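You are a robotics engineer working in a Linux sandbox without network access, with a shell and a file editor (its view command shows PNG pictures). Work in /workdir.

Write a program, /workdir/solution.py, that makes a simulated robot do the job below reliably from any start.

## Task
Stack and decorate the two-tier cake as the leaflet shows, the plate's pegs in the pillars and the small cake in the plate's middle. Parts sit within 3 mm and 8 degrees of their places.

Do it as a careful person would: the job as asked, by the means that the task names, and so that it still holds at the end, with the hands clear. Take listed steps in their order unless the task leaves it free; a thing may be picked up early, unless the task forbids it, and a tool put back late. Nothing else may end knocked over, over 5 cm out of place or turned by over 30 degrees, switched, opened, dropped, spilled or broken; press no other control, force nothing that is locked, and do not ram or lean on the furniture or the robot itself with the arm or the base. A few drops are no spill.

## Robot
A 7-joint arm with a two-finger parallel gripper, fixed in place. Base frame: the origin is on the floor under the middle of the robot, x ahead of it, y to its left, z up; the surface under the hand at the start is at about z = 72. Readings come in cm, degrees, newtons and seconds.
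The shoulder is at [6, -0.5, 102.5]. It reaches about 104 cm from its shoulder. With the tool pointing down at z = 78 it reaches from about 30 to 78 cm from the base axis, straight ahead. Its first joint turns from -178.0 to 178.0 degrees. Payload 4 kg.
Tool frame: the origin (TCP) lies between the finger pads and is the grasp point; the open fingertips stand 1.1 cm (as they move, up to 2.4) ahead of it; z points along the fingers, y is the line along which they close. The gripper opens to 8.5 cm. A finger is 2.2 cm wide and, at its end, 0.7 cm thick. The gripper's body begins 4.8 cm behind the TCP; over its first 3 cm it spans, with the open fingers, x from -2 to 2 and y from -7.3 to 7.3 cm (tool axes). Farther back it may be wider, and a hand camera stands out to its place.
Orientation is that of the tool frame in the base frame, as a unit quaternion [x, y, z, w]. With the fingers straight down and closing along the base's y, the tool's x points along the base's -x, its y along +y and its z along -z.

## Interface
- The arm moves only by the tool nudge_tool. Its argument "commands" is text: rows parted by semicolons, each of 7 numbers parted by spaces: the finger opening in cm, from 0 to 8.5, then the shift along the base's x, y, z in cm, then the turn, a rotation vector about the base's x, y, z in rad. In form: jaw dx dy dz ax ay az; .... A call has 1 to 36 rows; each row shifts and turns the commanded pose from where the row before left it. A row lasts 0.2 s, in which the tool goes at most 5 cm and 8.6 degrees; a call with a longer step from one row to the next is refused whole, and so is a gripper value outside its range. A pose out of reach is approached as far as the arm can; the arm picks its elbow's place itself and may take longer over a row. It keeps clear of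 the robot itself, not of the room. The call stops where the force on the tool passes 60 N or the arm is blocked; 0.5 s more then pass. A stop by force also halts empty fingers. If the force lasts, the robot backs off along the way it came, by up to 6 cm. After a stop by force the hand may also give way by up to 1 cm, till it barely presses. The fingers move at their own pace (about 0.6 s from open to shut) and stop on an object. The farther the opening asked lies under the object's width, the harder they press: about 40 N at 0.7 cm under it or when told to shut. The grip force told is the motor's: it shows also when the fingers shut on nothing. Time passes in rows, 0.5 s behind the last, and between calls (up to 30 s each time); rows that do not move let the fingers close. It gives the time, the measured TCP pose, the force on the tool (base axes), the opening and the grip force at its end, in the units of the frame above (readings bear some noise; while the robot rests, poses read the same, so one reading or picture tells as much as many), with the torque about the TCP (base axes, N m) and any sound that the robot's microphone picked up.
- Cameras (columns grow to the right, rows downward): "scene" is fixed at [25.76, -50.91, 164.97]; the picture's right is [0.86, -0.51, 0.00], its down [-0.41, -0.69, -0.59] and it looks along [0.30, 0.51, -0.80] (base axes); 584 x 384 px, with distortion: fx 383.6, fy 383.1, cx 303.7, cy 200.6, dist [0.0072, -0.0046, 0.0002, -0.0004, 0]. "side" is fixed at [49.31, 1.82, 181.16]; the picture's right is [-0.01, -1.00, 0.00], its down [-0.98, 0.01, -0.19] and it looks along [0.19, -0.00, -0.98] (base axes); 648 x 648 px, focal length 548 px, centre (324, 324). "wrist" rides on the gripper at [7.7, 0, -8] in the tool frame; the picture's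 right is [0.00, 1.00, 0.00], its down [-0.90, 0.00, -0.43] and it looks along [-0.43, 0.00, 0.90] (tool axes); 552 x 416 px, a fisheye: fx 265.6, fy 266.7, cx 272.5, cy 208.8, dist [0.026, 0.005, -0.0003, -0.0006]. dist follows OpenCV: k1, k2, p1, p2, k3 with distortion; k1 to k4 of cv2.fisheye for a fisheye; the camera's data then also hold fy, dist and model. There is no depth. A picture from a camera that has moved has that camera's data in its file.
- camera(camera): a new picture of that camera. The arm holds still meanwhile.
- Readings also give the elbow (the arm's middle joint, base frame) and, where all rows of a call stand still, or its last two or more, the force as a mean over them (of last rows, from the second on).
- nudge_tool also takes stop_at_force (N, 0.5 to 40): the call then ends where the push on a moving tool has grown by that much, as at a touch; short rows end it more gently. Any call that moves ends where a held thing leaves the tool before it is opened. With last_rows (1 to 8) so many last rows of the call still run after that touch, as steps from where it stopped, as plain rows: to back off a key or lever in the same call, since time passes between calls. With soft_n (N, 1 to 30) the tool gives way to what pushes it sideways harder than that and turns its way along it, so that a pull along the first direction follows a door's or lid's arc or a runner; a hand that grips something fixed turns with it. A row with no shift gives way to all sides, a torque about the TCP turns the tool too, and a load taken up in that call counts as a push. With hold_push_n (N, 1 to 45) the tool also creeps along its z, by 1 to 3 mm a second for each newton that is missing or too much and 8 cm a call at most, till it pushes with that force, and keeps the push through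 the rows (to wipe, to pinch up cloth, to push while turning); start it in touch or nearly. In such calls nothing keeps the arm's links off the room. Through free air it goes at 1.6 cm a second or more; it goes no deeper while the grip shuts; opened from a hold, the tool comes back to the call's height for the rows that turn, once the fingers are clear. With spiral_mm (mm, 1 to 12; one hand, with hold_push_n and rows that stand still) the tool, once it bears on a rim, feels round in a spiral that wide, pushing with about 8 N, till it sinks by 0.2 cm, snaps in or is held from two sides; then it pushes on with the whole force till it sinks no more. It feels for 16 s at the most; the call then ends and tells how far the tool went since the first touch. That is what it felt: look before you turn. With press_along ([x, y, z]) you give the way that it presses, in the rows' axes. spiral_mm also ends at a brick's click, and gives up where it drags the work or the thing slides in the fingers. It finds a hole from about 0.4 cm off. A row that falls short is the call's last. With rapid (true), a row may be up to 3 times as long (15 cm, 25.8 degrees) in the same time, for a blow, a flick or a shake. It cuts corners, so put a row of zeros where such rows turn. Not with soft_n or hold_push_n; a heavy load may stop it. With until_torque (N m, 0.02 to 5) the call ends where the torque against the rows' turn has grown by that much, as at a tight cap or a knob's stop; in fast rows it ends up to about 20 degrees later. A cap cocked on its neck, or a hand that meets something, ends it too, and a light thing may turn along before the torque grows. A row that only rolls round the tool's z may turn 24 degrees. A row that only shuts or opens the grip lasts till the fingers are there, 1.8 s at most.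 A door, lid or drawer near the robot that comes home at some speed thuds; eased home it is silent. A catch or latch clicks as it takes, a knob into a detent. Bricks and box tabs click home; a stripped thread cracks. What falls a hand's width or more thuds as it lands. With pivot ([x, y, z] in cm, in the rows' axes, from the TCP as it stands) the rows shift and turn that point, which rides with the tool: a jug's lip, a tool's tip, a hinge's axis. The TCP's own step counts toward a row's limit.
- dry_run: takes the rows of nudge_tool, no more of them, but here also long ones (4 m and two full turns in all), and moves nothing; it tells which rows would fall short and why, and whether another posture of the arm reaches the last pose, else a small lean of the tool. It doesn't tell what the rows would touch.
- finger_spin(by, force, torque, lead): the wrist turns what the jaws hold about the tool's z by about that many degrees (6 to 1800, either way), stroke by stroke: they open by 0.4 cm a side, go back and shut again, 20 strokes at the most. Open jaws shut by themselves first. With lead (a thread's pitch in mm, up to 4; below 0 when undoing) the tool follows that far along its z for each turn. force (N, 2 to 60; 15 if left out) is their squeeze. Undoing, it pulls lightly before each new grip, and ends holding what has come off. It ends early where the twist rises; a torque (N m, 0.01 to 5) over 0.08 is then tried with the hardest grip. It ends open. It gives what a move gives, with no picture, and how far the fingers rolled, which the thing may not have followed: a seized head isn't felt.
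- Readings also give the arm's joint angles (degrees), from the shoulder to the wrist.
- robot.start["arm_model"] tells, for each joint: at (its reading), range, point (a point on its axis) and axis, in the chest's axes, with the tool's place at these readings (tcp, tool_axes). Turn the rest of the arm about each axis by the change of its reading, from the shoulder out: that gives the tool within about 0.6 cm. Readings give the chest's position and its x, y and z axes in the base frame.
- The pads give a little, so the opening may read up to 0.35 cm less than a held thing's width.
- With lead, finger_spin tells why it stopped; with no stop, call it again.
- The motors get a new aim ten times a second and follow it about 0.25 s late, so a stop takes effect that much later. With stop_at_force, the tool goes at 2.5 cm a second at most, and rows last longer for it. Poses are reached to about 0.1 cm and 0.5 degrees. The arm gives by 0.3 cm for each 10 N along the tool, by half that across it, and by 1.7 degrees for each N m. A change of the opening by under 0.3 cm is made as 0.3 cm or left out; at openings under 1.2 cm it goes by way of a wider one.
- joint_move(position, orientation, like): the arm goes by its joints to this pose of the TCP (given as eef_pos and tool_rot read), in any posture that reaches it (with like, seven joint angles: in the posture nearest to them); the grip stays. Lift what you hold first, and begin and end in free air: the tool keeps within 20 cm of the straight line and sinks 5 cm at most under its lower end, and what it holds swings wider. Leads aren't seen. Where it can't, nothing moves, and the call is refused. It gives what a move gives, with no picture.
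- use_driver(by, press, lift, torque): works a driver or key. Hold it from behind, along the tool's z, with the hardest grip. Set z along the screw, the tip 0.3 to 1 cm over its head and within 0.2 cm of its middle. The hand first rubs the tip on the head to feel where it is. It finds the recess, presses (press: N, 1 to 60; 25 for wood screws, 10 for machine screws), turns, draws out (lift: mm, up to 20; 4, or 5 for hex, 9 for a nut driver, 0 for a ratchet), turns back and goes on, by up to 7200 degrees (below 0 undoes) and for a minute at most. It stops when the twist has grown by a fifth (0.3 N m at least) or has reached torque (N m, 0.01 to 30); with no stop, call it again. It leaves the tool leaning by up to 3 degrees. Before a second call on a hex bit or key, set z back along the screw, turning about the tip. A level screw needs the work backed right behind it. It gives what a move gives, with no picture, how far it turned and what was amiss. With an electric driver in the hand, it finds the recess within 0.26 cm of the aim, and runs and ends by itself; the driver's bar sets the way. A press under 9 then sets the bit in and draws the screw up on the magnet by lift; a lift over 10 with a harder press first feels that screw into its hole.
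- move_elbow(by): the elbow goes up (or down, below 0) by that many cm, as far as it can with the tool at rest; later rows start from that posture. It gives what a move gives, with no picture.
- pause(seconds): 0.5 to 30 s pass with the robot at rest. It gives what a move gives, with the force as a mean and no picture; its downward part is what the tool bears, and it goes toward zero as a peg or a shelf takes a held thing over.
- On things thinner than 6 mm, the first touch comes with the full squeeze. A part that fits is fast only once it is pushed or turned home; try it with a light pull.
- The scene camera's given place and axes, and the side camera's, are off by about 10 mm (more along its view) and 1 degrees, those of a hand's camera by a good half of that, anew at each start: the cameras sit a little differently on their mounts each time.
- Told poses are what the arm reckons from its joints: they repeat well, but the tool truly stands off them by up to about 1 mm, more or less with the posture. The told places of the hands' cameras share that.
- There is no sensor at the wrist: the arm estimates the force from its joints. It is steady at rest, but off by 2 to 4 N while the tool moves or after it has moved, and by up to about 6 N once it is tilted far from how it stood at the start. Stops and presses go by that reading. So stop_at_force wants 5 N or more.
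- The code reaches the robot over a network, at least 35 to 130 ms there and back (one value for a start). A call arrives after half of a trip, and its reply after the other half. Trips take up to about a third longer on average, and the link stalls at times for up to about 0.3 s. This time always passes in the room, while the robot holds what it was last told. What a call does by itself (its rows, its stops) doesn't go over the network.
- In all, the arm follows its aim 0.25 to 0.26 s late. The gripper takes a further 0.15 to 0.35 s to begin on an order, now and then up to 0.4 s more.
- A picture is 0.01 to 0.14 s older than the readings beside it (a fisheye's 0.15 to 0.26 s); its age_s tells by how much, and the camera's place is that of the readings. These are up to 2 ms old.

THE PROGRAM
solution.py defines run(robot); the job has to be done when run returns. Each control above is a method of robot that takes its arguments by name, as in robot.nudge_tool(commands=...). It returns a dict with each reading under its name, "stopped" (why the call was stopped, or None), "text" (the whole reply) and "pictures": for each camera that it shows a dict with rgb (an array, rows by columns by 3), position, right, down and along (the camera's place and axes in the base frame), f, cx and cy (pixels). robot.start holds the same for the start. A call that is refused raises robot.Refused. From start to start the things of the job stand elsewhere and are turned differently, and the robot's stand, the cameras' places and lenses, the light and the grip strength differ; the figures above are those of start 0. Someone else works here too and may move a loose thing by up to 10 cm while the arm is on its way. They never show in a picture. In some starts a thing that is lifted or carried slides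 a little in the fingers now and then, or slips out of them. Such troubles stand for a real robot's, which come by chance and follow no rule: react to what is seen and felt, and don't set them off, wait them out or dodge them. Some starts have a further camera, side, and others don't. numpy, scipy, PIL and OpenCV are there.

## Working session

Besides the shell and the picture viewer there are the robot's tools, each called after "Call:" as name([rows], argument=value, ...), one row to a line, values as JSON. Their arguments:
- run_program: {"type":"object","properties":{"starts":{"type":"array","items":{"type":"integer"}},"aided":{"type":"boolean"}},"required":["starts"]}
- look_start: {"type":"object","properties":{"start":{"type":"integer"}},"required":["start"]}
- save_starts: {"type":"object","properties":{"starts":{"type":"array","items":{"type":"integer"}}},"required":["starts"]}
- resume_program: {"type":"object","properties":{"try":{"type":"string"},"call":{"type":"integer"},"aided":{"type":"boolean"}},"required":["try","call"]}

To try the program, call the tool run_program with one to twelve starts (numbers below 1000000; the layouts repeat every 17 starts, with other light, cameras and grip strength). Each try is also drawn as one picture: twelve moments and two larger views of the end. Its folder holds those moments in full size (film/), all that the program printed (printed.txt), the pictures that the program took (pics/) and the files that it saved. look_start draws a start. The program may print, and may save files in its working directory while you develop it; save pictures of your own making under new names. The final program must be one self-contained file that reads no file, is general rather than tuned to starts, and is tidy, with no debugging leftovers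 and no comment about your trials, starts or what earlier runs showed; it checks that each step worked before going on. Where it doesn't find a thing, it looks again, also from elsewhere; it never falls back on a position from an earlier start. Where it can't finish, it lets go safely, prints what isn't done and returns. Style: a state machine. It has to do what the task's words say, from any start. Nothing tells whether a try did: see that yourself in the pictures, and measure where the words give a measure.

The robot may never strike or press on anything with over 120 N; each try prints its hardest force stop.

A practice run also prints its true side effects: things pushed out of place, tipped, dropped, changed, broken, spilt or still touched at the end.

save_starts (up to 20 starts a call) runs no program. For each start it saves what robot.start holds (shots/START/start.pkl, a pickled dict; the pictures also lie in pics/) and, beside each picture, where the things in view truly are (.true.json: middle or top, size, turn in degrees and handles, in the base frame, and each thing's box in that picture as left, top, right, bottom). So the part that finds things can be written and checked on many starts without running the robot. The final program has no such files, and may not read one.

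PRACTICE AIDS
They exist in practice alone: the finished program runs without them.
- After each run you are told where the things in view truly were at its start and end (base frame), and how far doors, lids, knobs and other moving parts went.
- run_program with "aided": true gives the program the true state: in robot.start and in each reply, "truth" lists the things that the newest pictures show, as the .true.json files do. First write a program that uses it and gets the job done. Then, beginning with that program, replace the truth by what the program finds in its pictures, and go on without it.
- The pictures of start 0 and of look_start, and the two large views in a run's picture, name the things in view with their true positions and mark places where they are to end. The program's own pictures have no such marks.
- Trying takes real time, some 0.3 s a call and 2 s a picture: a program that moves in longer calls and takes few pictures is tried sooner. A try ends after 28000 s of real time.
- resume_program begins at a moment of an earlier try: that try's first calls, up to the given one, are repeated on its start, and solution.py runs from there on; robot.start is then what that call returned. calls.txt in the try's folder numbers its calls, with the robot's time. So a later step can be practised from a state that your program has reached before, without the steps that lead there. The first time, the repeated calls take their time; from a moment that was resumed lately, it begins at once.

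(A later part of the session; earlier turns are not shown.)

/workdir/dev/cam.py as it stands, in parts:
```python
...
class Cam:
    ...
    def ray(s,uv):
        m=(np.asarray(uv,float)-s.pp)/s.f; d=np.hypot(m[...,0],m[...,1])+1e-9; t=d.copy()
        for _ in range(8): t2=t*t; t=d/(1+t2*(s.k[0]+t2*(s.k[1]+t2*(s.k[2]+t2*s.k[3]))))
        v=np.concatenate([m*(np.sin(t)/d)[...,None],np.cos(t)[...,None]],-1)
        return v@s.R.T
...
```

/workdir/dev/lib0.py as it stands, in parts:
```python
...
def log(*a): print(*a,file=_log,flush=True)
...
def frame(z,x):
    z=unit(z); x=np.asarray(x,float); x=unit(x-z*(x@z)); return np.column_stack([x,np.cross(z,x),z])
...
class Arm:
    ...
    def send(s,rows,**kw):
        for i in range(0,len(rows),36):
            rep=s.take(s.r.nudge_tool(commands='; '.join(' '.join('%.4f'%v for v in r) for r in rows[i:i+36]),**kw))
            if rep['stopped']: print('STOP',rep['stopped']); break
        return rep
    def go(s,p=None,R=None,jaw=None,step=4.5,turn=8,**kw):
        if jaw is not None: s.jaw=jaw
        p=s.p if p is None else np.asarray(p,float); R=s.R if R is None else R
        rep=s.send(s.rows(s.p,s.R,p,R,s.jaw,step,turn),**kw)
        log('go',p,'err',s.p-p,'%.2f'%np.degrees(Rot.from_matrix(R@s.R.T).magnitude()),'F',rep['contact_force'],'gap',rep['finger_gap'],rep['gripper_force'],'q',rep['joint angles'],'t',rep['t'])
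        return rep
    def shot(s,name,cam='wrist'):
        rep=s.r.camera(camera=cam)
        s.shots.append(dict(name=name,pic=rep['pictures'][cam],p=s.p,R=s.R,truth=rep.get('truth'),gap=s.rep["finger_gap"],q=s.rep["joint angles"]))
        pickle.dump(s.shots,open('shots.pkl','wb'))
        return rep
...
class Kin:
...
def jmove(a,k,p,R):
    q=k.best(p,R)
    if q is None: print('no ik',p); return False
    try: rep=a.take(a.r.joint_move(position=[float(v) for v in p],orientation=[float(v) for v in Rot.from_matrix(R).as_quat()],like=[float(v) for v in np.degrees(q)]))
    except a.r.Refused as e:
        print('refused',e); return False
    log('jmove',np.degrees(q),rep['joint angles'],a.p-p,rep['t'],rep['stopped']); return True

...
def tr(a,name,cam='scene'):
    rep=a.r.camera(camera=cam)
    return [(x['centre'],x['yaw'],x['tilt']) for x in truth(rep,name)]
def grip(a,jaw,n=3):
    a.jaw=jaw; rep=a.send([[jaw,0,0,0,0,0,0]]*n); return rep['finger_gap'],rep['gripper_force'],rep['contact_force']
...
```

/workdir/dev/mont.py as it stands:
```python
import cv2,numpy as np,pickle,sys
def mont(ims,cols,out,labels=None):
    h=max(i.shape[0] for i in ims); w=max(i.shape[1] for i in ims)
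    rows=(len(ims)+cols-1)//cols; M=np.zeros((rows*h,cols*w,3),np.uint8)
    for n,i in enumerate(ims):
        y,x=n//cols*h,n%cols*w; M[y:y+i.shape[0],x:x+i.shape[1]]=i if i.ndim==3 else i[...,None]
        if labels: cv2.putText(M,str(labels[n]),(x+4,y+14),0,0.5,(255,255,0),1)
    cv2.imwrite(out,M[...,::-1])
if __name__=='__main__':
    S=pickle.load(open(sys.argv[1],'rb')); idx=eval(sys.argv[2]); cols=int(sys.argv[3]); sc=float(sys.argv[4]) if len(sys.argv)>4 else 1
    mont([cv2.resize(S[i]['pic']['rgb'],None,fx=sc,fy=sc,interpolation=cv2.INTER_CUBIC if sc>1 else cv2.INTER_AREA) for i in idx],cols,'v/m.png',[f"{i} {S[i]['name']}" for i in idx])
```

View /workdir/v/m.png

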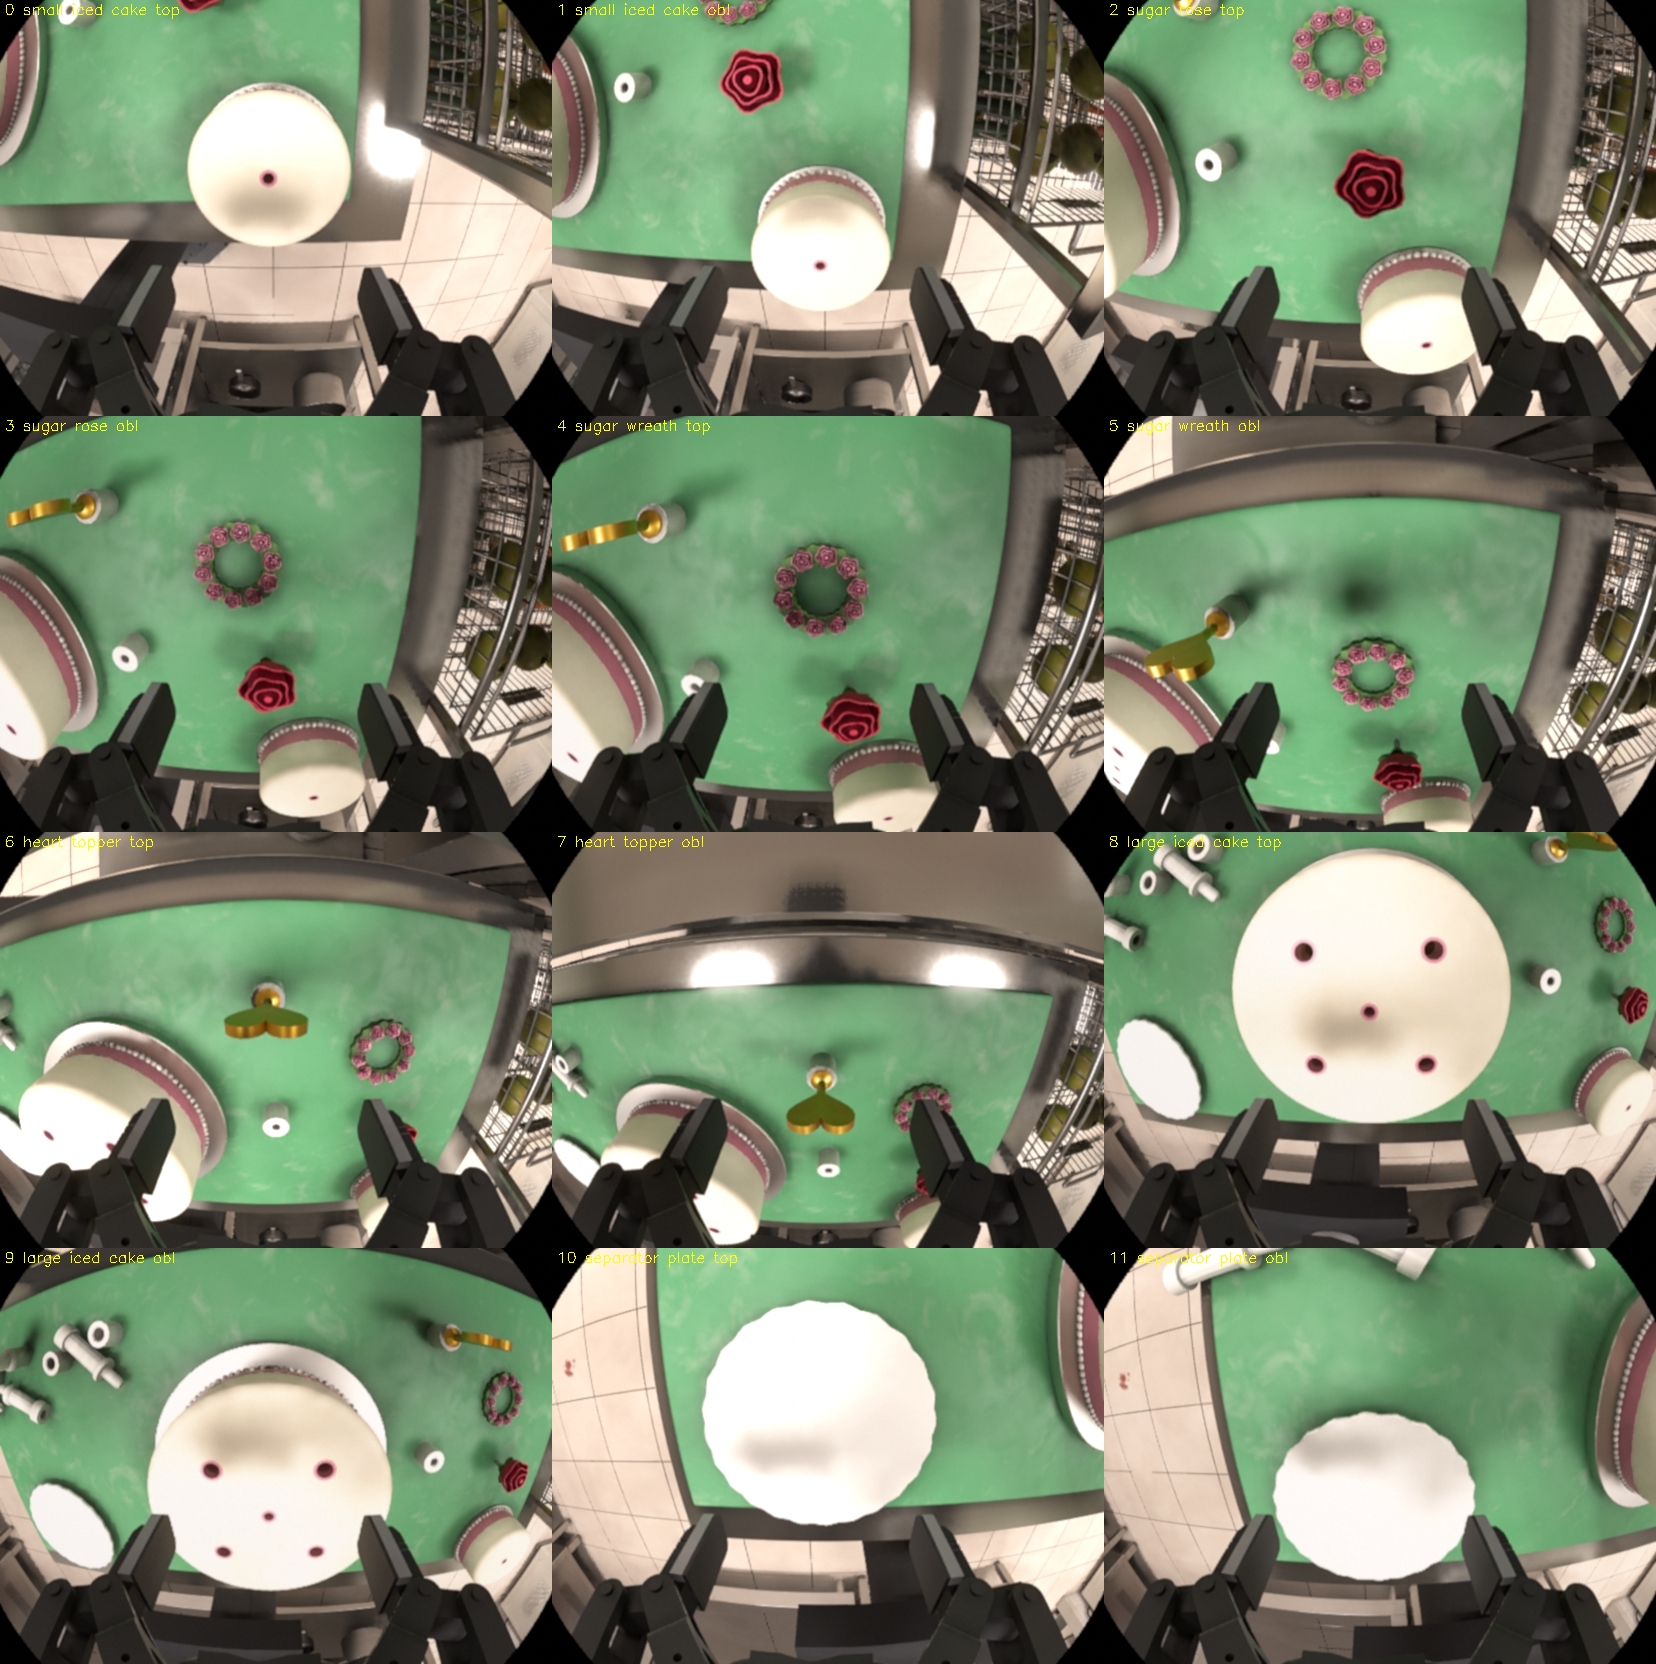

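```bash
cd /workdir && python3 - <<'E'
import pickle,sys,json,glob
sys.path.insert(0,'dev')
from mont import mont
S=pickle.load(open('runs/004_start14/shots.pkl','rb')); T=pickle.load(open('runs/005_start14/shots.pkl','rb'))
ims=[S[i]['pic']['rgb'] for i in (12,14,17)]+[t['pic']['rgb'] for t in T[:6]]
print([t['name'] for t in T])
mont(ims,3,'v/m.png')
for n in range(17):
    d={}
    for f in glob.glob(f'shots/{n}/pics/*.true.json'):
        j=json.load(open(f)); j=j if isinstance(j,list) else j.get('things',j)
        for x in j:
            if x['name'] in ('large iced cake','small iced cake','cake pillar','separator plate','sugar rose','sugar wreath','heart topper','green prep board'):
                d[(x['name'],tuple(x['centre']))]=x
    s=f'{n}: '
    for k in sorted(d):
        x=d[k]; s+='%s(%.0f,%.0f,%.1f y%d t%d) '%({'large iced cake':'L','small iced cake':'S','cake pillar':'p','separator plate':'PL','sugar rose':'R','sugar wreath':'W','heart topper':'H','green prep board':'B'}[k[0]],*x['centre'],x.get('yaw',0),x.get('tilt',0))
    print(s)
E
```

```text
['plate', 'plate', 'small', 'small', 'rose']
0: p(52,-5,74.1 y131 t91) p(58,-7,74.1 y-88 t91) p(69,22,74.1 y-133 t91) p(71,11,74.1 y157 t91) H(52,-20,73.7 y122 t96) L(72,-4,76.8 y-4 t0) PL(50,21,73.7 y-135 t0) S(58,-40,75.6 y-118 t11) R(59,-27,75.3 y50 t0) W(73,-37,73.6 y149 t0) 
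1: p(54,-21,74.1 y-43 t90) p(57,27,74.1 y176 t91) p(59,10,74.1 y160 t91) p(60,20,74.1 y-151 t90) H(60,-23,73.7 y75 t96) L(52,-5,76.8 y-92 t0) PL(43,15,73.7 y-165 t0) S(40,-38,75.6 y95 t0) R(45,-21,75.3 y22 t0) W(58,-36,73.6 y-177 t0) 
2: p(49,14,74.1 y121 t91) p(51,18,74.1 y-61 t91) p(52,30,74.1 y-90 t91) p(55,14,74.1 y-158 t91) B(47,1,73.6 y-89 t0) H(51,-13,73.7 y56 t96) L(45,1,76.8 y-89 t0) PL(35,27,73.7 y101 t0) S(46,-26,75.6 y-171 t0) R(31,9,75.3 y9 t0) W(58,-26,73.6 y110 t0) 
3: p(48,26,74.1 y-73 t91) p(54,9,74.1 y124 t91) p(55,24,74.1 y-147 t91) p(59,18,74.1 y61 t91) B(54,-8,73.6 y-90 t0) H(55,-24,73.7 y-14 t96) L(52,-8,76.8 y-90 t0) PL(41,14,73.7 y-81 t0) S(44,-30,75.6 y-41 t0) R(60,-43,75.3 y-32 t0) W(64,-30,73.6 y-69 t0) 
4: p(47,1,74.1 y178 t91) p(65,16,74.1 y74 t91) p(68,22,74.1 y-25 t91) p(72,22,77.2 y-89 t0) B(62,2,73.6 y-89 t0) H(69,-13,73.7 y39 t96) L(65,2,76.8 y95 t0) PL(55,31,73.7 y114 t0) S(53,-24,75.6 y60 t0) R(52,-12,75.3 y-89 t0) W(71,-32,73.6 y119 t0) 
5: p(63,-17,74.1 y128 t91) p(74,25,74.1 y15 t91) p(77,-9,74.1 y-99 t91) p(78,-2,74.1 y-122 t91) H(75,-23,73.7 y-115 t96) L(59,-6,76.8 y175 t0) PL(57,16,73.7 y-136 t0) S(55,-33,75.6 y-154 t0) R(69,-37,75.3 y10 t0) W(76,-36,73.6 y-56 t0) 
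6: p(55,4,74.1 y-25 t90) p(55,19,74.1 y115 t90) p(55,-1,74.1 y-57 t90) p(59,15,74.1 y-73 t90) B(48,-14,73.6 y-90 t0) H(41,-33,73.7 y141 t96) L(47,-14,76.8 y-90 t0) PL(43,10,73.7 y-170 t0) S(41,-43,75.6 y-104 t0) R(48,-29,75.5 y-90 t0) W(56,-32,73.6 y90 t0) 
7: p(63,34,74.1 y-55 t91) p(64,26,74.1 y-2 t90) p(68,23,74.1 y5 t91) p(69,31,74.1 y55 t91) B(61,1,73.6 y-91 t0) H(67,-14,73.7 y37 t96) L(60,1,76.8 y-91 t0) PL(49,27,73.7 y-75 t0) S(53,-17,75.6 y3 t0) R(56,-34,75.3 y80 t0) W(70,-29,73.6 y87 t0) 
8: p(51,16,74.1 y122 t91) p(56,29,74.1 y142 t91) p(56,10,74.1 y-59 t90) p(58,23,74.1 y-16 t91) B(49,-4,73.6 y-92 t0) H(42,-39,73.3 y171 t90) L(52,-4,76.8 y87 t0) PL(42,22,73.7 y-55 t0) S(56,-25,75.6 y157 t0) R(51,-35,75.3 y97 t0) W(58,-37,73.6 y-27 t0) 
9: p(63,32,74.0 y-156 t95) p(64,18,74.1 y150 t91) p(68,29,77.2 y-90 t0) p(70,15,74.1 y-59 t90) B(59,-2,73.6 y-90 t0) H(64,-23,73.7 y171 t96) L(58,-2,76.8 y-90 t0) PL(51,21,73.7 y166 t0) S(43,-29,75.6 y-174 t0) R(69,-28,75.3 y-109 t0) W(68,-36,73.6 y-180 t0) 
10: p(55,19,74.1 y32 t91) p(59,26,74.1 y-111 t91) p(62,31,77.2 y-89 t0) p(66,19,74.1 y-22 t91) B(54,-0,73.6 y-89 t0) H(62,-25,73.7 y-23 t96) L(62,-0,76.8 y172 t0) PL(43,24,73.7 y-48 t0) S(46,-30,75.6 y-98 t0) R(48,-16,75.3 y-34 t0) W(40,-19,73.6 y88 t0) 
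11: p(72,13,74.1 y28 t91) p(72,-8,74.1 y8 t91) p(74,8,74.1 y-66 t91) p(75,18,74.1 y1 t91) H(74,-22,73.7 y41 t96) L(58,-8,76.8 y87 t0) PL(54,16,73.7 y-101 t0) S(54,-30,75.6 y-125 t0) R(75,-1,75.3 y144 t0) W(74,-43,73.6 y6 t0) 
12: p(67,10,74.1 y156 t91) p(71,7,74.1 y8 t91) p(72,18,74.1 y-37 t91) p(74,12,77.2 y-93 t0) H(65,-23,73.7 y121 t96) L(62,-6,76.8 y-93 t0) PL(53,15,73.7 y-117 t0) S(60,-38,75.6 y-99 t0) R(49,-29,75.3 y-24 t0) W(70,-32,73.6 y-93 t0) 
13: p(36,2,74.1 y-72 t91) p(37,7,74.1 y92 t91) p(55,16,74.1 y3 t91) p(59,15,77.2 y-89 t0) B(49,-10,73.6 y-89 t0) H(53,-39,73.7 y-18 t96) L(54,-10,76.8 y150 t0) PL(39,20,73.7 y-20 t0) S(35,-42,75.6 y-135 t0) R(43,-29,75.3 y-36 t0) W(60,-34,73.6 y-173 t0) 
14: p(59,27,74.0 y-177 t96) p(60,19,74.1 y-28 t90) p(62,8,74.1 y138 t91) p(64,18,77.2 y-90 t0) B(53,-8,73.6 y-90 t0) H(64,-22,76.9 y-90 t0) L(52,-8,76.8 y-90 t0) PL(43,18,73.7 y124 t0) S(40,-37,75.6 y-153 t0) R(52,-33,75.3 y98 t0) W(59,-31,73.6 y-45 t0) 
15: p(62,32,74.1 y-77 t91) p(62,23,74.1 y-66 t91) p(68,28,74.1 y20 t90) p(68,36,74.1 y-85 t91) B(59,2,73.6 y-90 t0) H(69,-30,73.7 y-88 t96) L(58,2,76.8 y-90 t0) PL(44,30,73.7 y-132 t0) S(48,-25,75.6 y-7 t0) R(56,-34,74.3 y-107 t0) W(64,-22,73.6 y-126 t0) 
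16: p(51,14,74.1 y147 t91) p(54,23,74.0 y175 t95) p(58,22,74.1 y-8 t91) p(59,11,74.1 y125 t91) H(50,-30,73.7 y-92 t96) L(51,-11,76.8 y-91 t0) PL(40,9,73.7 y83 t0) S(46,-39,75.6 y-55 t0) R(58,-25,75.3 y58 t0) W(63,-44,73.6 y-52 t0) 
```

View /workdir/v/m.png

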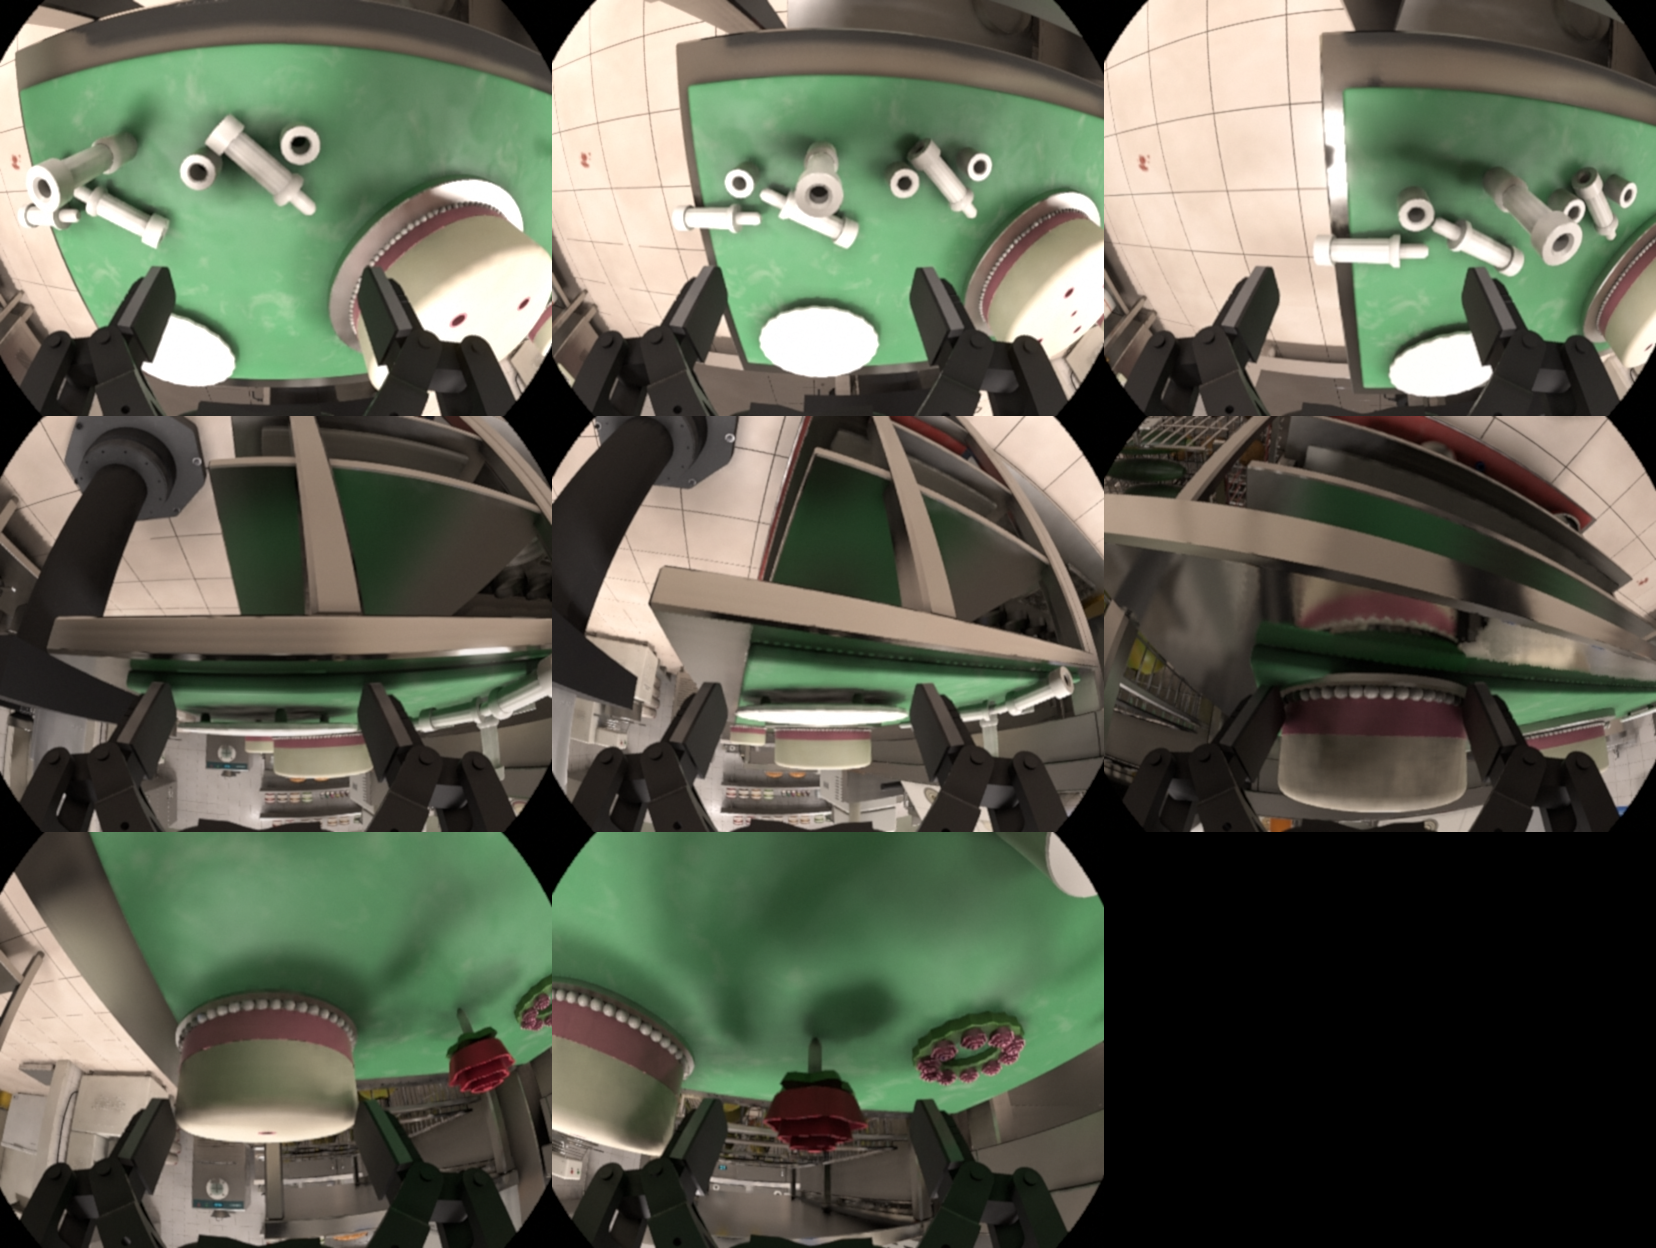

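```bash
cd /workdir && python3 - <<'E'
import pickle,sys,json,glob,numpy as np
np.set_printoptions(precision=2,suppress=True,linewidth=200)
for n in (0,5,10):
    s=pickle.load(open(f'shots/{n}/start.pkl','rb'))
    print(n,list(s.keys())); m=s['arm_model']; print({k:v for k,v in m.items()}); print(s['chest position'],s['chest axes'],s['eef_pos'],s['tool_rot'],s['elbow'])
names={}
for n in range(17):
    d={}
    for f in glob.glob(f'shots/{n}/pics/*.true.json'):
        j=json.load(open(f)); j=j if isinstance(j,list) else j.get('things',j)
        for x in j:
            d[(x['name'],tuple(x.get('centre',x.get('top',[0,0,0]))))]=x
    if n in (0,2,10):
        print(n,[(k[0],k[1],x.get('size')) for k,x in d.items() if k[0] not in ('large iced cake','small iced cake','cake pillar','separator plate','sugar rose','sugar wreath','heart topper')])
for n in range(17):
    s=pickle.load(open(f'shots/{n}/start.pkl','rb')); print(n,s['chest position'],s['eef_pos'],list(s['pictures']),np.array(s['pictures']['scene']['position']))
E
```

```text
0 ['stopped', 'text', 't', 'eef_pos', 'tool_rot', 'contact_force', 'torque', 'finger_gap', 'gripper_force', 'joint angles', 'elbow', 'chest position', 'chest axes', 'pictures', 'arm_model']
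{'at': [-3.31, 16.64, -39.72, 82.71, 10.57, 84.43, 143.79], 'range': [[-175.0, 175.0], [-126.0, 126.0], [-175.0, 175.0], [2.0, 145.0], [-175.0, 175.0], [-117.0, 117.0], [-175.0, 175.0]], 'point': [[6.0, 0.0, -12.84], [5.97, -0.54, 0.0], [11.95, -1.52, 20.16], [17.6, -1.36, 40.43], [33.97, 11.42, 38.53], [42.46, 17.67, 37.5], [42.45, 17.69, 20.75]], 'axis': [[0.0, 0.0, 1.0], [0.0578, 0.9983, 0.0], [-0.2859, 0.0165, -0.9581], [-0.5668, 0.8033, 0.183], [-0.8027, -0.5884, 0.097], [-0.5912, 0.8065, 0.0005], [0.0002, -0.0004, 1.0]], 'slides': [False, False, False, False, False, False, False], 'tcp': [42.45, 17.69, 6.55], 'tool_axes': [[-1.0, -0.0006, 0.0002], [-0.0006, 1.0, 0.0004], [-0.0002, 0.0004, -1.0]]}
[0.01, 0.02, 102.48] [[1.0, 0.0, 0.0], [0.0, 1.0, 0.0], [0.0, 0.0, 1.0]] [42.46, 17.69, 109.03] [0.0, 1.0, 0.0, 0.0] [17.62, -1.39, 142.89]
5 ['stopped', 'text', 't', 'eef_pos', 'tool_rot', 'contact_force', 'torque', 'finger_gap', 'gripper_force', 'joint angles', 'elbow', 'chest position', 'chest axes', 'pictures', 'arm_model']
{'at': [-47.35, 15.56, 2.83, 88.34, -0.78, 76.17, -129.8], 'range': [[-175.0, 175.0], [-126.0, 126.0], [-175.0, 175.0], [2.0, 145.0], [-175.0, 175.0], [-117.0, 117.0], [-175.0, 175.0]], 'point': [[6.0, 0.0, -12.84], [5.6, -0.36, 0.0], [8.96, -4.95, 20.27], [13.27, -8.69, 40.52], [26.7, -23.84, 35.51], [33.28, -31.74, 32.97], [33.29, -31.72, 16.23]], 'axis': [[0.0, 0.0, 1.0], [0.7355, 0.6775, 0.0], [-0.1818, 0.1974, -0.9633], [0.7668, 0.6417, -0.0132], [-0.6206, 0.7465, 0.24], [0.769, 0.6393, -0.0001], [0.0006, -0.0007, 1.0]], 'slides': [False, False, False, False, False, False, False], 'tcp': [33.28, -31.71, 2.02], 'tool_axes': [[-1.0, 0.001, 0.0006], [0.001, 1.0, 0.0007], [-0.0006, 0.0007, -1.0]]}
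[0.02, 0.01, 102.46] [[1.0, -0.0002, 0.0], [0.0002, 1.0, 0.0], [0.0, 0.0, 1.0]] [33.26, -31.72, 104.51] [0.001, 1.0, 0.0, 0.0] [13.3, -8.71, 143.01]
10 ['stopped', 'text', 't', 'eef_pos', 'tool_rot', 'contact_force', 'torque', 'finger_gap', 'gripper_force', 'joint angles', 'elbow', 'chest position', 'chest axes', 'pictures', 'arm_model']
{'at': [55.35, 30.64, 99.68, 89.76, -30.3, 95.05, -137.1], 'range': [[-175.0, 175.0], [-126.0, 126.0], [-175.0, 175.0], [2.0, 145.0], [-175.0, 175.0], [-117.0, 117.0], [-175.0, 175.0]], 'point': [[6.0, 0.0, -12.84], [6.44, -0.31, 0.0], [13.06, 8.15, 18.1], [19.55, 17.35, 35.88], [35.16, 3.61, 37.42], [42.91, -3.55, 38.37], [42.93, -3.55, 21.62]], 'axis': [[0.0, 0.0, 1.0], [-0.8226, 0.5686, 0.0], [-0.2898, -0.4192, -0.8604], [0.6205, 0.6021, -0.5023], [-0.7299, 0.6777, -0.0893], [0.6804, 0.7328, 0.0002], [-0.001, 0.0007, 1.0]], 'slides': [False, False, False, False, False, False, False], 'tcp': [42.95, -3.56, 7.42], 'tool_axes': [[-1.0, -0.0004, -0.001], [-0.0004, 1.0, -0.0007], [0.001, -0.0007, -1.0]]}
[0.01, 0.0, 102.49] [[1.0, 0.0, 0.0], [0.0, 1.0, 0.0], [0.0, 0.0, 1.0]] [42.94, -3.56, 109.91] [0.0, 1.0, 0.0, 0.001] [19.59, 17.4, 138.4]
0 []
2 [('green prep board', (46.8, 1.2, 73.6), [72.0, 34.0, 3.2]), ('pasta roller crank', (80.3, -24.5, 92.8), None), ('two-tier cake leaflet', (84.5, 10.3, 100.7), [42.0, 19.3, 26.5])]
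10 [('green prep board', (53.5, -0.4, 73.6), [72.0, 34.0, 3.2])]
0 [0.01, 0.02, 102.48] [42.46, 17.69, 109.03] ['scene', 'wrist', 'side'] [ 25.76 -50.91 164.97]
1 [-0.01, -0.01, 102.47] [40.34, -33.1, 109.31] ['scene', 'wrist', 'side'] [ -3.26  58.33 184.99]
2 [-0.01, -0.0, 102.5] [44.64, -7.31, 103.32] ['scene', 'wrist', 'side'] [ 11.7   57.12 152.64]
3 [0.0, -0.0, 102.47] [44.38, -13.25, 110.43] ['scene', 'wrist', 'side'] [-12.66  78.9  153.28]
4 [0.0, 0.01, 102.48] [44.74, -10.42, 110.51] ['scene', 'wrist', 'side'] [ 14.56  39.22 163.87]
5 [0.02, 0.01, 102.46] [33.26, -31.72, 104.51] ['scene', 'wrist', 'side'] [ 31.19  37.43 166.  ]
6 [-0.0, 0.0, 102.48] [49.3, -22.85, 102.84] ['scene', 'wrist', 'side'] [  7.48  42.01 142.77]
7 [0.0, -0.01, 102.48] [42.15, 18.35, 100.87] ['scene', 'wrist', 'side'] [ 55.15 -55.75 157.87]
8 [-0.01, -0.0, 102.48] [52.47, -14.23, 100.47] ['scene', 'wrist', 'side'] [ -3.97  40.25 148.55]
9 [0.01, -0.01, 102.49] [44.33, 12.14, 106.18] ['scene', 'wrist', 'side'] [ 35.2  -58.12 156.63]
10 [0.01, 0.0, 102.49] [42.94, -3.56, 109.91] ['scene', 'wrist', 'side'] [ 31.97  57.11 154.12]
11 [0.01, 0.0, 102.47] [46.42, 20.03, 101.03] ['scene', 'wrist', 'side'] [ 42.46 -69.23 153.8 ]
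12 [-0.01, -0.02, 102.48] [37.33, -33.05, 102.65] ['scene', 'wrist', 'side'] [ -5.03  68.59 164.32]
13 [0.01, -0.01, 102.48] [33.1, -31.91, 101.88] ['scene', 'wrist', 'side'] [ 16.95  58.31 141.91]
14 [0.02, 0.01, 102.47] [45.75, 4.44, 102.67] ['scene', 'wrist', 'side'] [ 23.3   59.8  140.93]
15 [-0.01, 0.0, 102.47] [45.9, 3.59, 110.01] ['scene', 'wrist', 'side'] [ 19.15  85.63 179.32]
16 [0.01, -0.01, 102.49] [47.18, 26.9, 100.97] ['scene', 'wrist', 'side'] [ 11.32 -74.27 143.74]
```

View /workdir/v/leaf0.png

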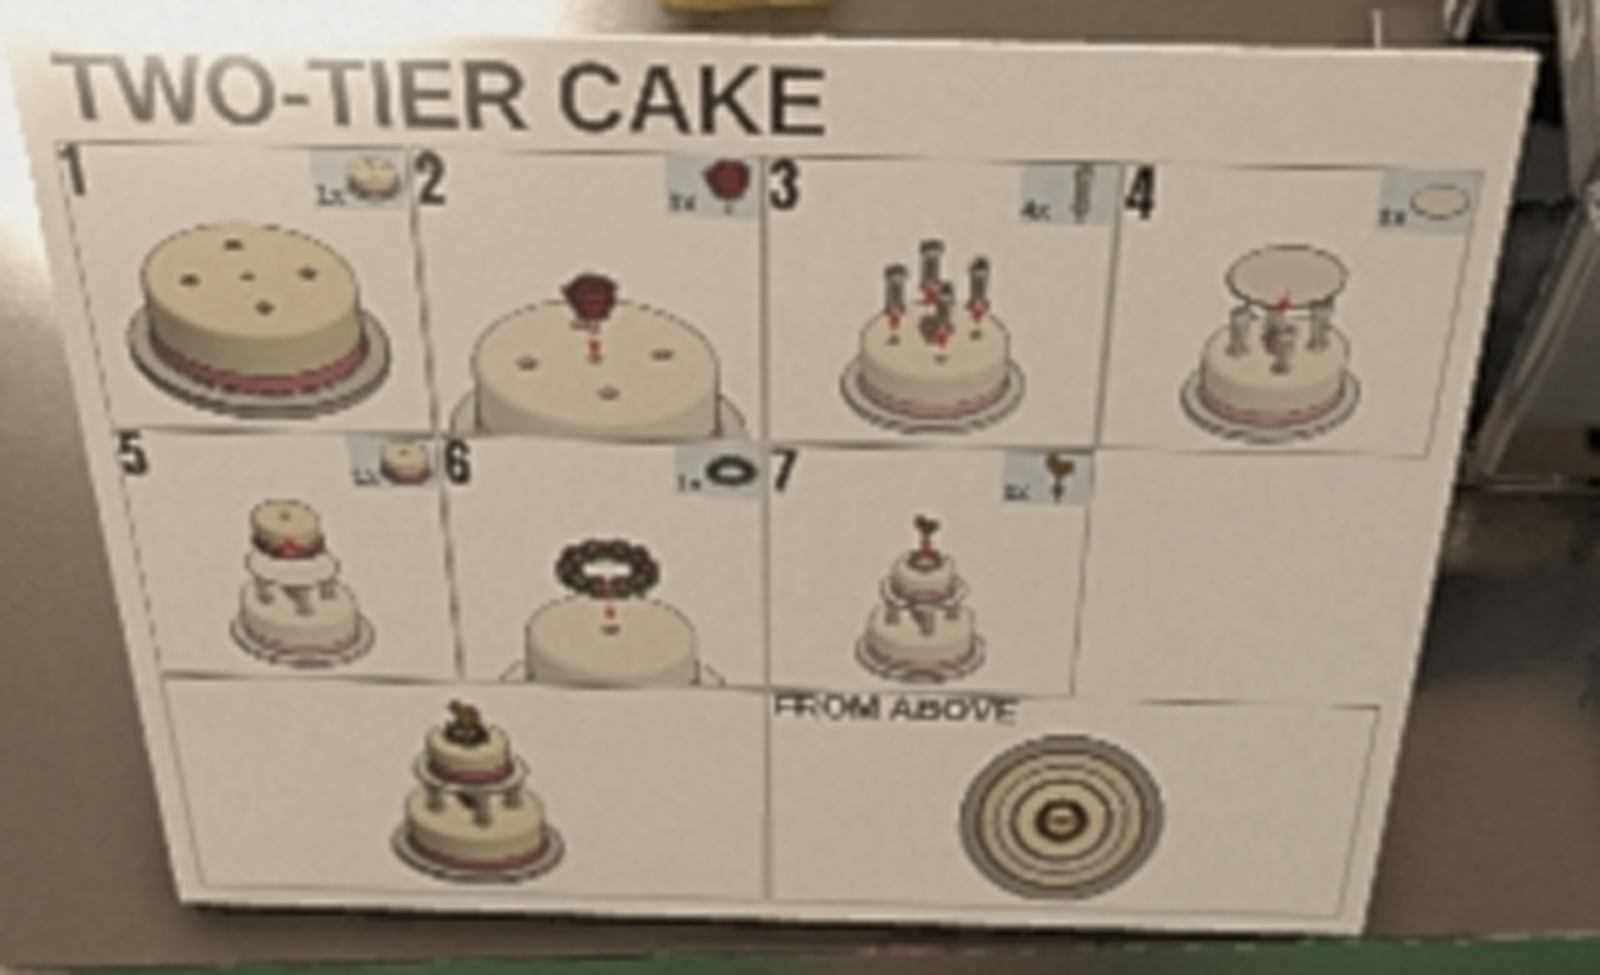

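View /workdir/runs/014_start5/film.png

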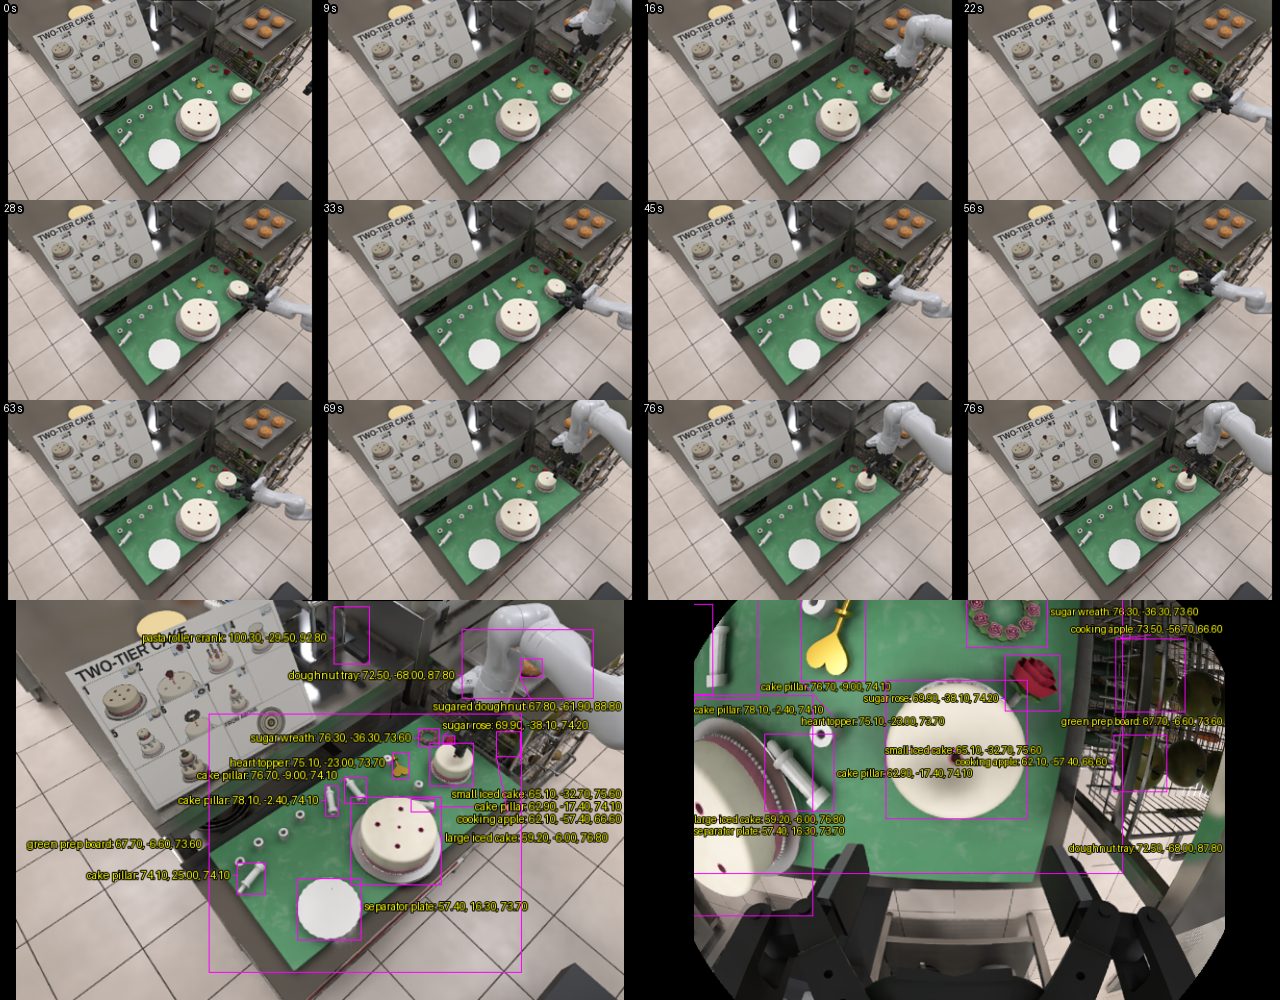

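```bash
cd /workdir && python3 - <<'E'
import pickle,sys,numpy as np,cv2
sys.path.insert(0,'dev')
from cam import Cam
S=pickle.load(open('runs/004_start14/shots.pkl','rb'))
for x in S[8]['truth']: print(x)
c=Cam(S[8]['pic']); im=c.rgb.astype(int)
m=((im[...,1]<120)&(im[...,0]>im[...,1]+8)).astype(np.uint8)
n,l,st,ce=cv2.connectedComponentsWithStats(m)
for i in range(1,n):
    if 60<st[i,4]<600 and 150<ce[i,0]<400 and 80<ce[i,1]<260:
        r=c.ray(ce[i]); print(st[i],c.c+r*(80.7-c.c[2])/r[2])
E
```

```text
{'name': 'large iced cake', 'centre': [51.9, -7.7, 76.8], 'size': [21.0, 21.0, 7.7], 'yaw': -90.0, 'tilt': 0, 'foot_top_z': [73.0, 80.7]}
{'name': 'cake pillar', 'centre': [62.5, 7.8, 74.1], 'size': [2.3, 2.3, 8.0], 'yaw': 138.0, 'tilt': 91, 'foot_top_z': [72.6, 75.7]}
{'name': 'cake pillar', 'centre': [64.3, 17.9, 77.2], 'size': [2.3, 2.3, 8.0], 'yaw': -90.0, 'tilt': 0, 'foot_top_z': [73.2, 81.2]}
{'name': 'cake pillar', 'centre': [59.3, 26.7, 74.0], 'size': [2.3, 2.3, 8.0], 'yaw': -177.0, 'tilt': 96, 'foot_top_z': [72.4, 75.6]}
{'name': 'cake pillar', 'centre': [59.8, 19.0, 74.1], 'size': [2.3, 2.3, 8.0], 'yaw': -28.0, 'tilt': 90, 'foot_top_z': [72.5, 75.7]}
{'name': 'sugar rose', 'centre': [52.0, -33.4, 75.3], 'size': [3.6, 3.6, 4.7], 'yaw': 98.0, 'tilt': 0, 'foot_top_z': [73.0, 77.7]}
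{'name': 'separator plate', 'centre': [42.9, 18.3, 73.7], 'size': [13.6, 13.6, 1.5], 'yaw': 124.0, 'tilt': 0, 'foot_top_z': [73.0, 74.5]}
{'name': 'small iced cake', 'centre': [40.4, -37.2, 75.6], 'size': [10.6, 10.6, 5.3], 'yaw': -153.0, 'tilt': 0, 'foot_top_z': [73.0, 78.3]}
{'name': 'sugar wreath', 'centre': [59.2, -31.4, 73.6], 'size': [5.6, 5.6, 1.2], 'yaw': -45.0, 'tilt': 0, 'foot_top_z': [73.0, 74.2]}
{'name': 'heart topper', 'centre': [64.0, -22.1, 76.9], 'size': [4.2, 1.6, 7.3], 'yaw': -90.0, 'tilt': 0, 'foot_top_z': [73.2, 80.5]}
{'name': 'green prep board', 'centre': [53.4, -7.7, 73.6], 'size': [72.0, 34.0, 3.2], 'yaw': -90.0, 'tilt': 0, 'foot_top_z': [72.0, 75.2]}
{'name': 'two-tier cake leaflet', 'centre': [88.6, -1.9, 100.6], 'size': [42.0, 19.3, 26.5], 'yaw': -90.0, 'tilt': 1, 'foot_top_z': [87.0, 114.2]}
{'name': 'white prep board', 'centre': [56.0, -10.0, 43.7], 'size': [72.0, 28.0, 1.0], 'yaw': -90.0, 'tilt': 0, 'foot_top_z': [43.2, 44.2]}
[320 109  20  19 302] [ 55.23992518 -10.73673261  80.7       ]
[191 111  18  18 257] [55.19371793 -3.79993478 80.7       ]
[259 174  13  13 134] [51.71623647 -7.29760669 80.7       ]
[314 225  17  15 199] [ 48.30671365 -10.807576    80.7       ]
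[204 226  16  14 176] [48.26916862 -3.85539979 80.7       ]
```

```bash
cd /workdir && cat > dev/e1.py <<'E'
def run(robot):
    a=Arm(robot); k=Kin(robot.start)
    D=frame([0,0,-1],[1,0,0]); L=np.array([51.9,-7.7,80.7])
    def T(name,cam='scene'): return tr(a,name,cam)
    def probe(p,depth,f=6,step=0.15):
        a.go(p); n=int(depth/step)
        rep=a.send([[a.jaw,0,0,-step,0,0,0]]*n,stop_at_force=f)
        log('@ probe',np.array(p),'->',a.p,rep['stopped'],rep['contact_force'],rep['finger_gap'],rep['gripper_force'])
    jmove(a,k,[52,-33.4,100],D)
    a.go([52,-33.4,84],jaw=5.5); a.shot('rose')
    a.go([52,-33.4,77.9],step=1.5); a.shot('rose')
    for j in (4.4,4.0,3.7,3.4,3.1): log('@',j,grip(a,j,1))
    log('@',T('sugar rose','wrist')); a.go(a.p+[0,0,10],step=1.5); a.shot('rose held'); log('@',a.p,T('sugar rose','wrist'))
    z0=77.9+7.7
    for dx in (0.35,0.25,0.15,0.0):
        a.go([L[0]+dx,L[1],z0+2]); 
        if dx==0.35: a.shot('rose above')
        probe([L[0]+dx,L[1],z0+0.5],3.2,5); log('@',T('sugar rose','wrist'))
        if dx: a.go(a.p+[0,0,2.5],step=1)
    a.shot('rose in'); grip(a,5.0); a.go(a.p+[0,0,8],step=1.5); log('@',T('sugar rose','wrist'))
    # standing pillar
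    a.go([*a.p[:2],96]); a.go([64.3,17.9,96]); a.go([64.3,17.9,86],jaw=4); a.go([64.3,17.9,80.0],step=1.5)
    log('@',grip(a,1.5)); a.go(a.p+[0,0,3],step=0.5); a.go(a.p+[0,0,11]); a.shot('pillar held'); log('@',a.p,T('cake pillar','wrist'))
    H=L+[3.52,3.52,0]; z0=80+7.5
    for dx in (0.5,0.35,0.25,0.15,0.0):
        a.go([H[0]+dx,H[1],z0+2])
        probe([H[0]+dx,H[1],z0+0.5],3.2,6); log('@',T('cake pillar','wrist'))
        if dx: a.go(a.p+[0,0,2.5],step=1)
    a.shot('pillar in'); grip(a,4.0); a.go(a.p+[0,0,8],step=1.5); log('@',T('cake pillar','wrist')); a.shot('after')
    log('@',T('large iced cake','wrist'))
E
cat dev/lib0.py dev/e1.py > solution.py
```

```text
(no output)
```

Call:
run_program(starts=[14], aided=true)

```text
start 14: the program ran to its end; ended at 110 s after 77 calls; force stops 0; side effects: none; picture: runs/015_start14/film.png
truly, at the start (base frame, cm): large iced cake middle [51.9, -7.7, 76.8], turned -90.0 degrees; cake pillar middle [62.5, 7.8, 74.1], turned 138.0 degrees; cake pillar middle [64.3, 17.9, 77.2], turned -90.0 degrees; cake pillar middle [59.3, 26.7, 74.0], turned -177.0 degrees; cake pillar middle [59.8, 19.0, 74.1], turned -28.0 degrees; sugar rose middle [52.0, -33.4, 75.3], turned 98.0 degrees; separator plate middle [42.9, 18.3, 73.7], turned 124.0 degrees; small iced cake middle [40.4, -37.2, 75.6], turned -153.0 degrees; sugar wreath middle [59.2, -31.4, 73.6], turned -45.0 degrees; heart topper middle [64.0, -22.1, 76.9], turned -90.0 degrees; green prep board middle [53.4, -7.7, 73.6], turned -90.0 degrees; two-tier cake leaflet middle [88.6, -1.9, 100.6], turned -90.0 degrees
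truly, at the end (base frame, cm): large iced cake middle [52.0, -7.6, 76.8], turned -90.0 degrees; cake pillar middle [62.5, 7.8, 74.1], turned 138.0 degrees; cake pillar middle [55.3, -4.2, 82.7], turned -62.0 degrees; cake pillar middle [59.1, 26.7, 74.0], turned -176.0 degrees; cake pillar middle [59.8, 19.0, 74.1], turned -28.0 degrees; sugar rose middle [52.0, -7.6, 81.0], turned 105.0 degrees; separator plate middle [42.9, 18.3, 73.7], turned 124.0 degrees; small iced cake middle [40.4, -37.2, 75.6], turned -153.0 degrees; sugar wreath middle [59.2, -31.4, 73.6], turned -45.0 degrees; heart topper middle [64.0, -22.1, 76.9], turned -90.0 degrees; green prep board middle [53.4, -7.7, 73.6], turned -90.0 degrees; two-tier cake leaflet middle [88.6, -1.9, 100.6], turned -90.0 degrees; pasta roller crank middle [85.3, -34.5, 92.8], turned to -0.0 degrees (shut 0.0, open 360.0)
truly, parts that move: pasta roller crank turns from 0 (shut) to 360 (open) degrees: -0 at the start, -0 to -0 on the way, -0 at the end
STOP stopped in row 21: the force on the tool changed by as much as was asked; the commanded pose now lies on the row's line, as far along as the tool got
STOP stopped in row 21: the force on the tool changed by as much as was asked; the commanded pose now lies on the row's line, as far along as the tool got
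STOP stopped in row 9: the force on the tool changed by as much as was asked; the commanded pose now lies on the row's line, as far along as the tool got
STOP stopped in row 21: the force on the tool changed by as much as was asked; the commanded pose now lies on the row's line, as far along as the tool got
STOP stopped in row 21: the force on the tool changed by as much as was asked; the commanded pose now lies on the row's line, as far along as the tool got
```

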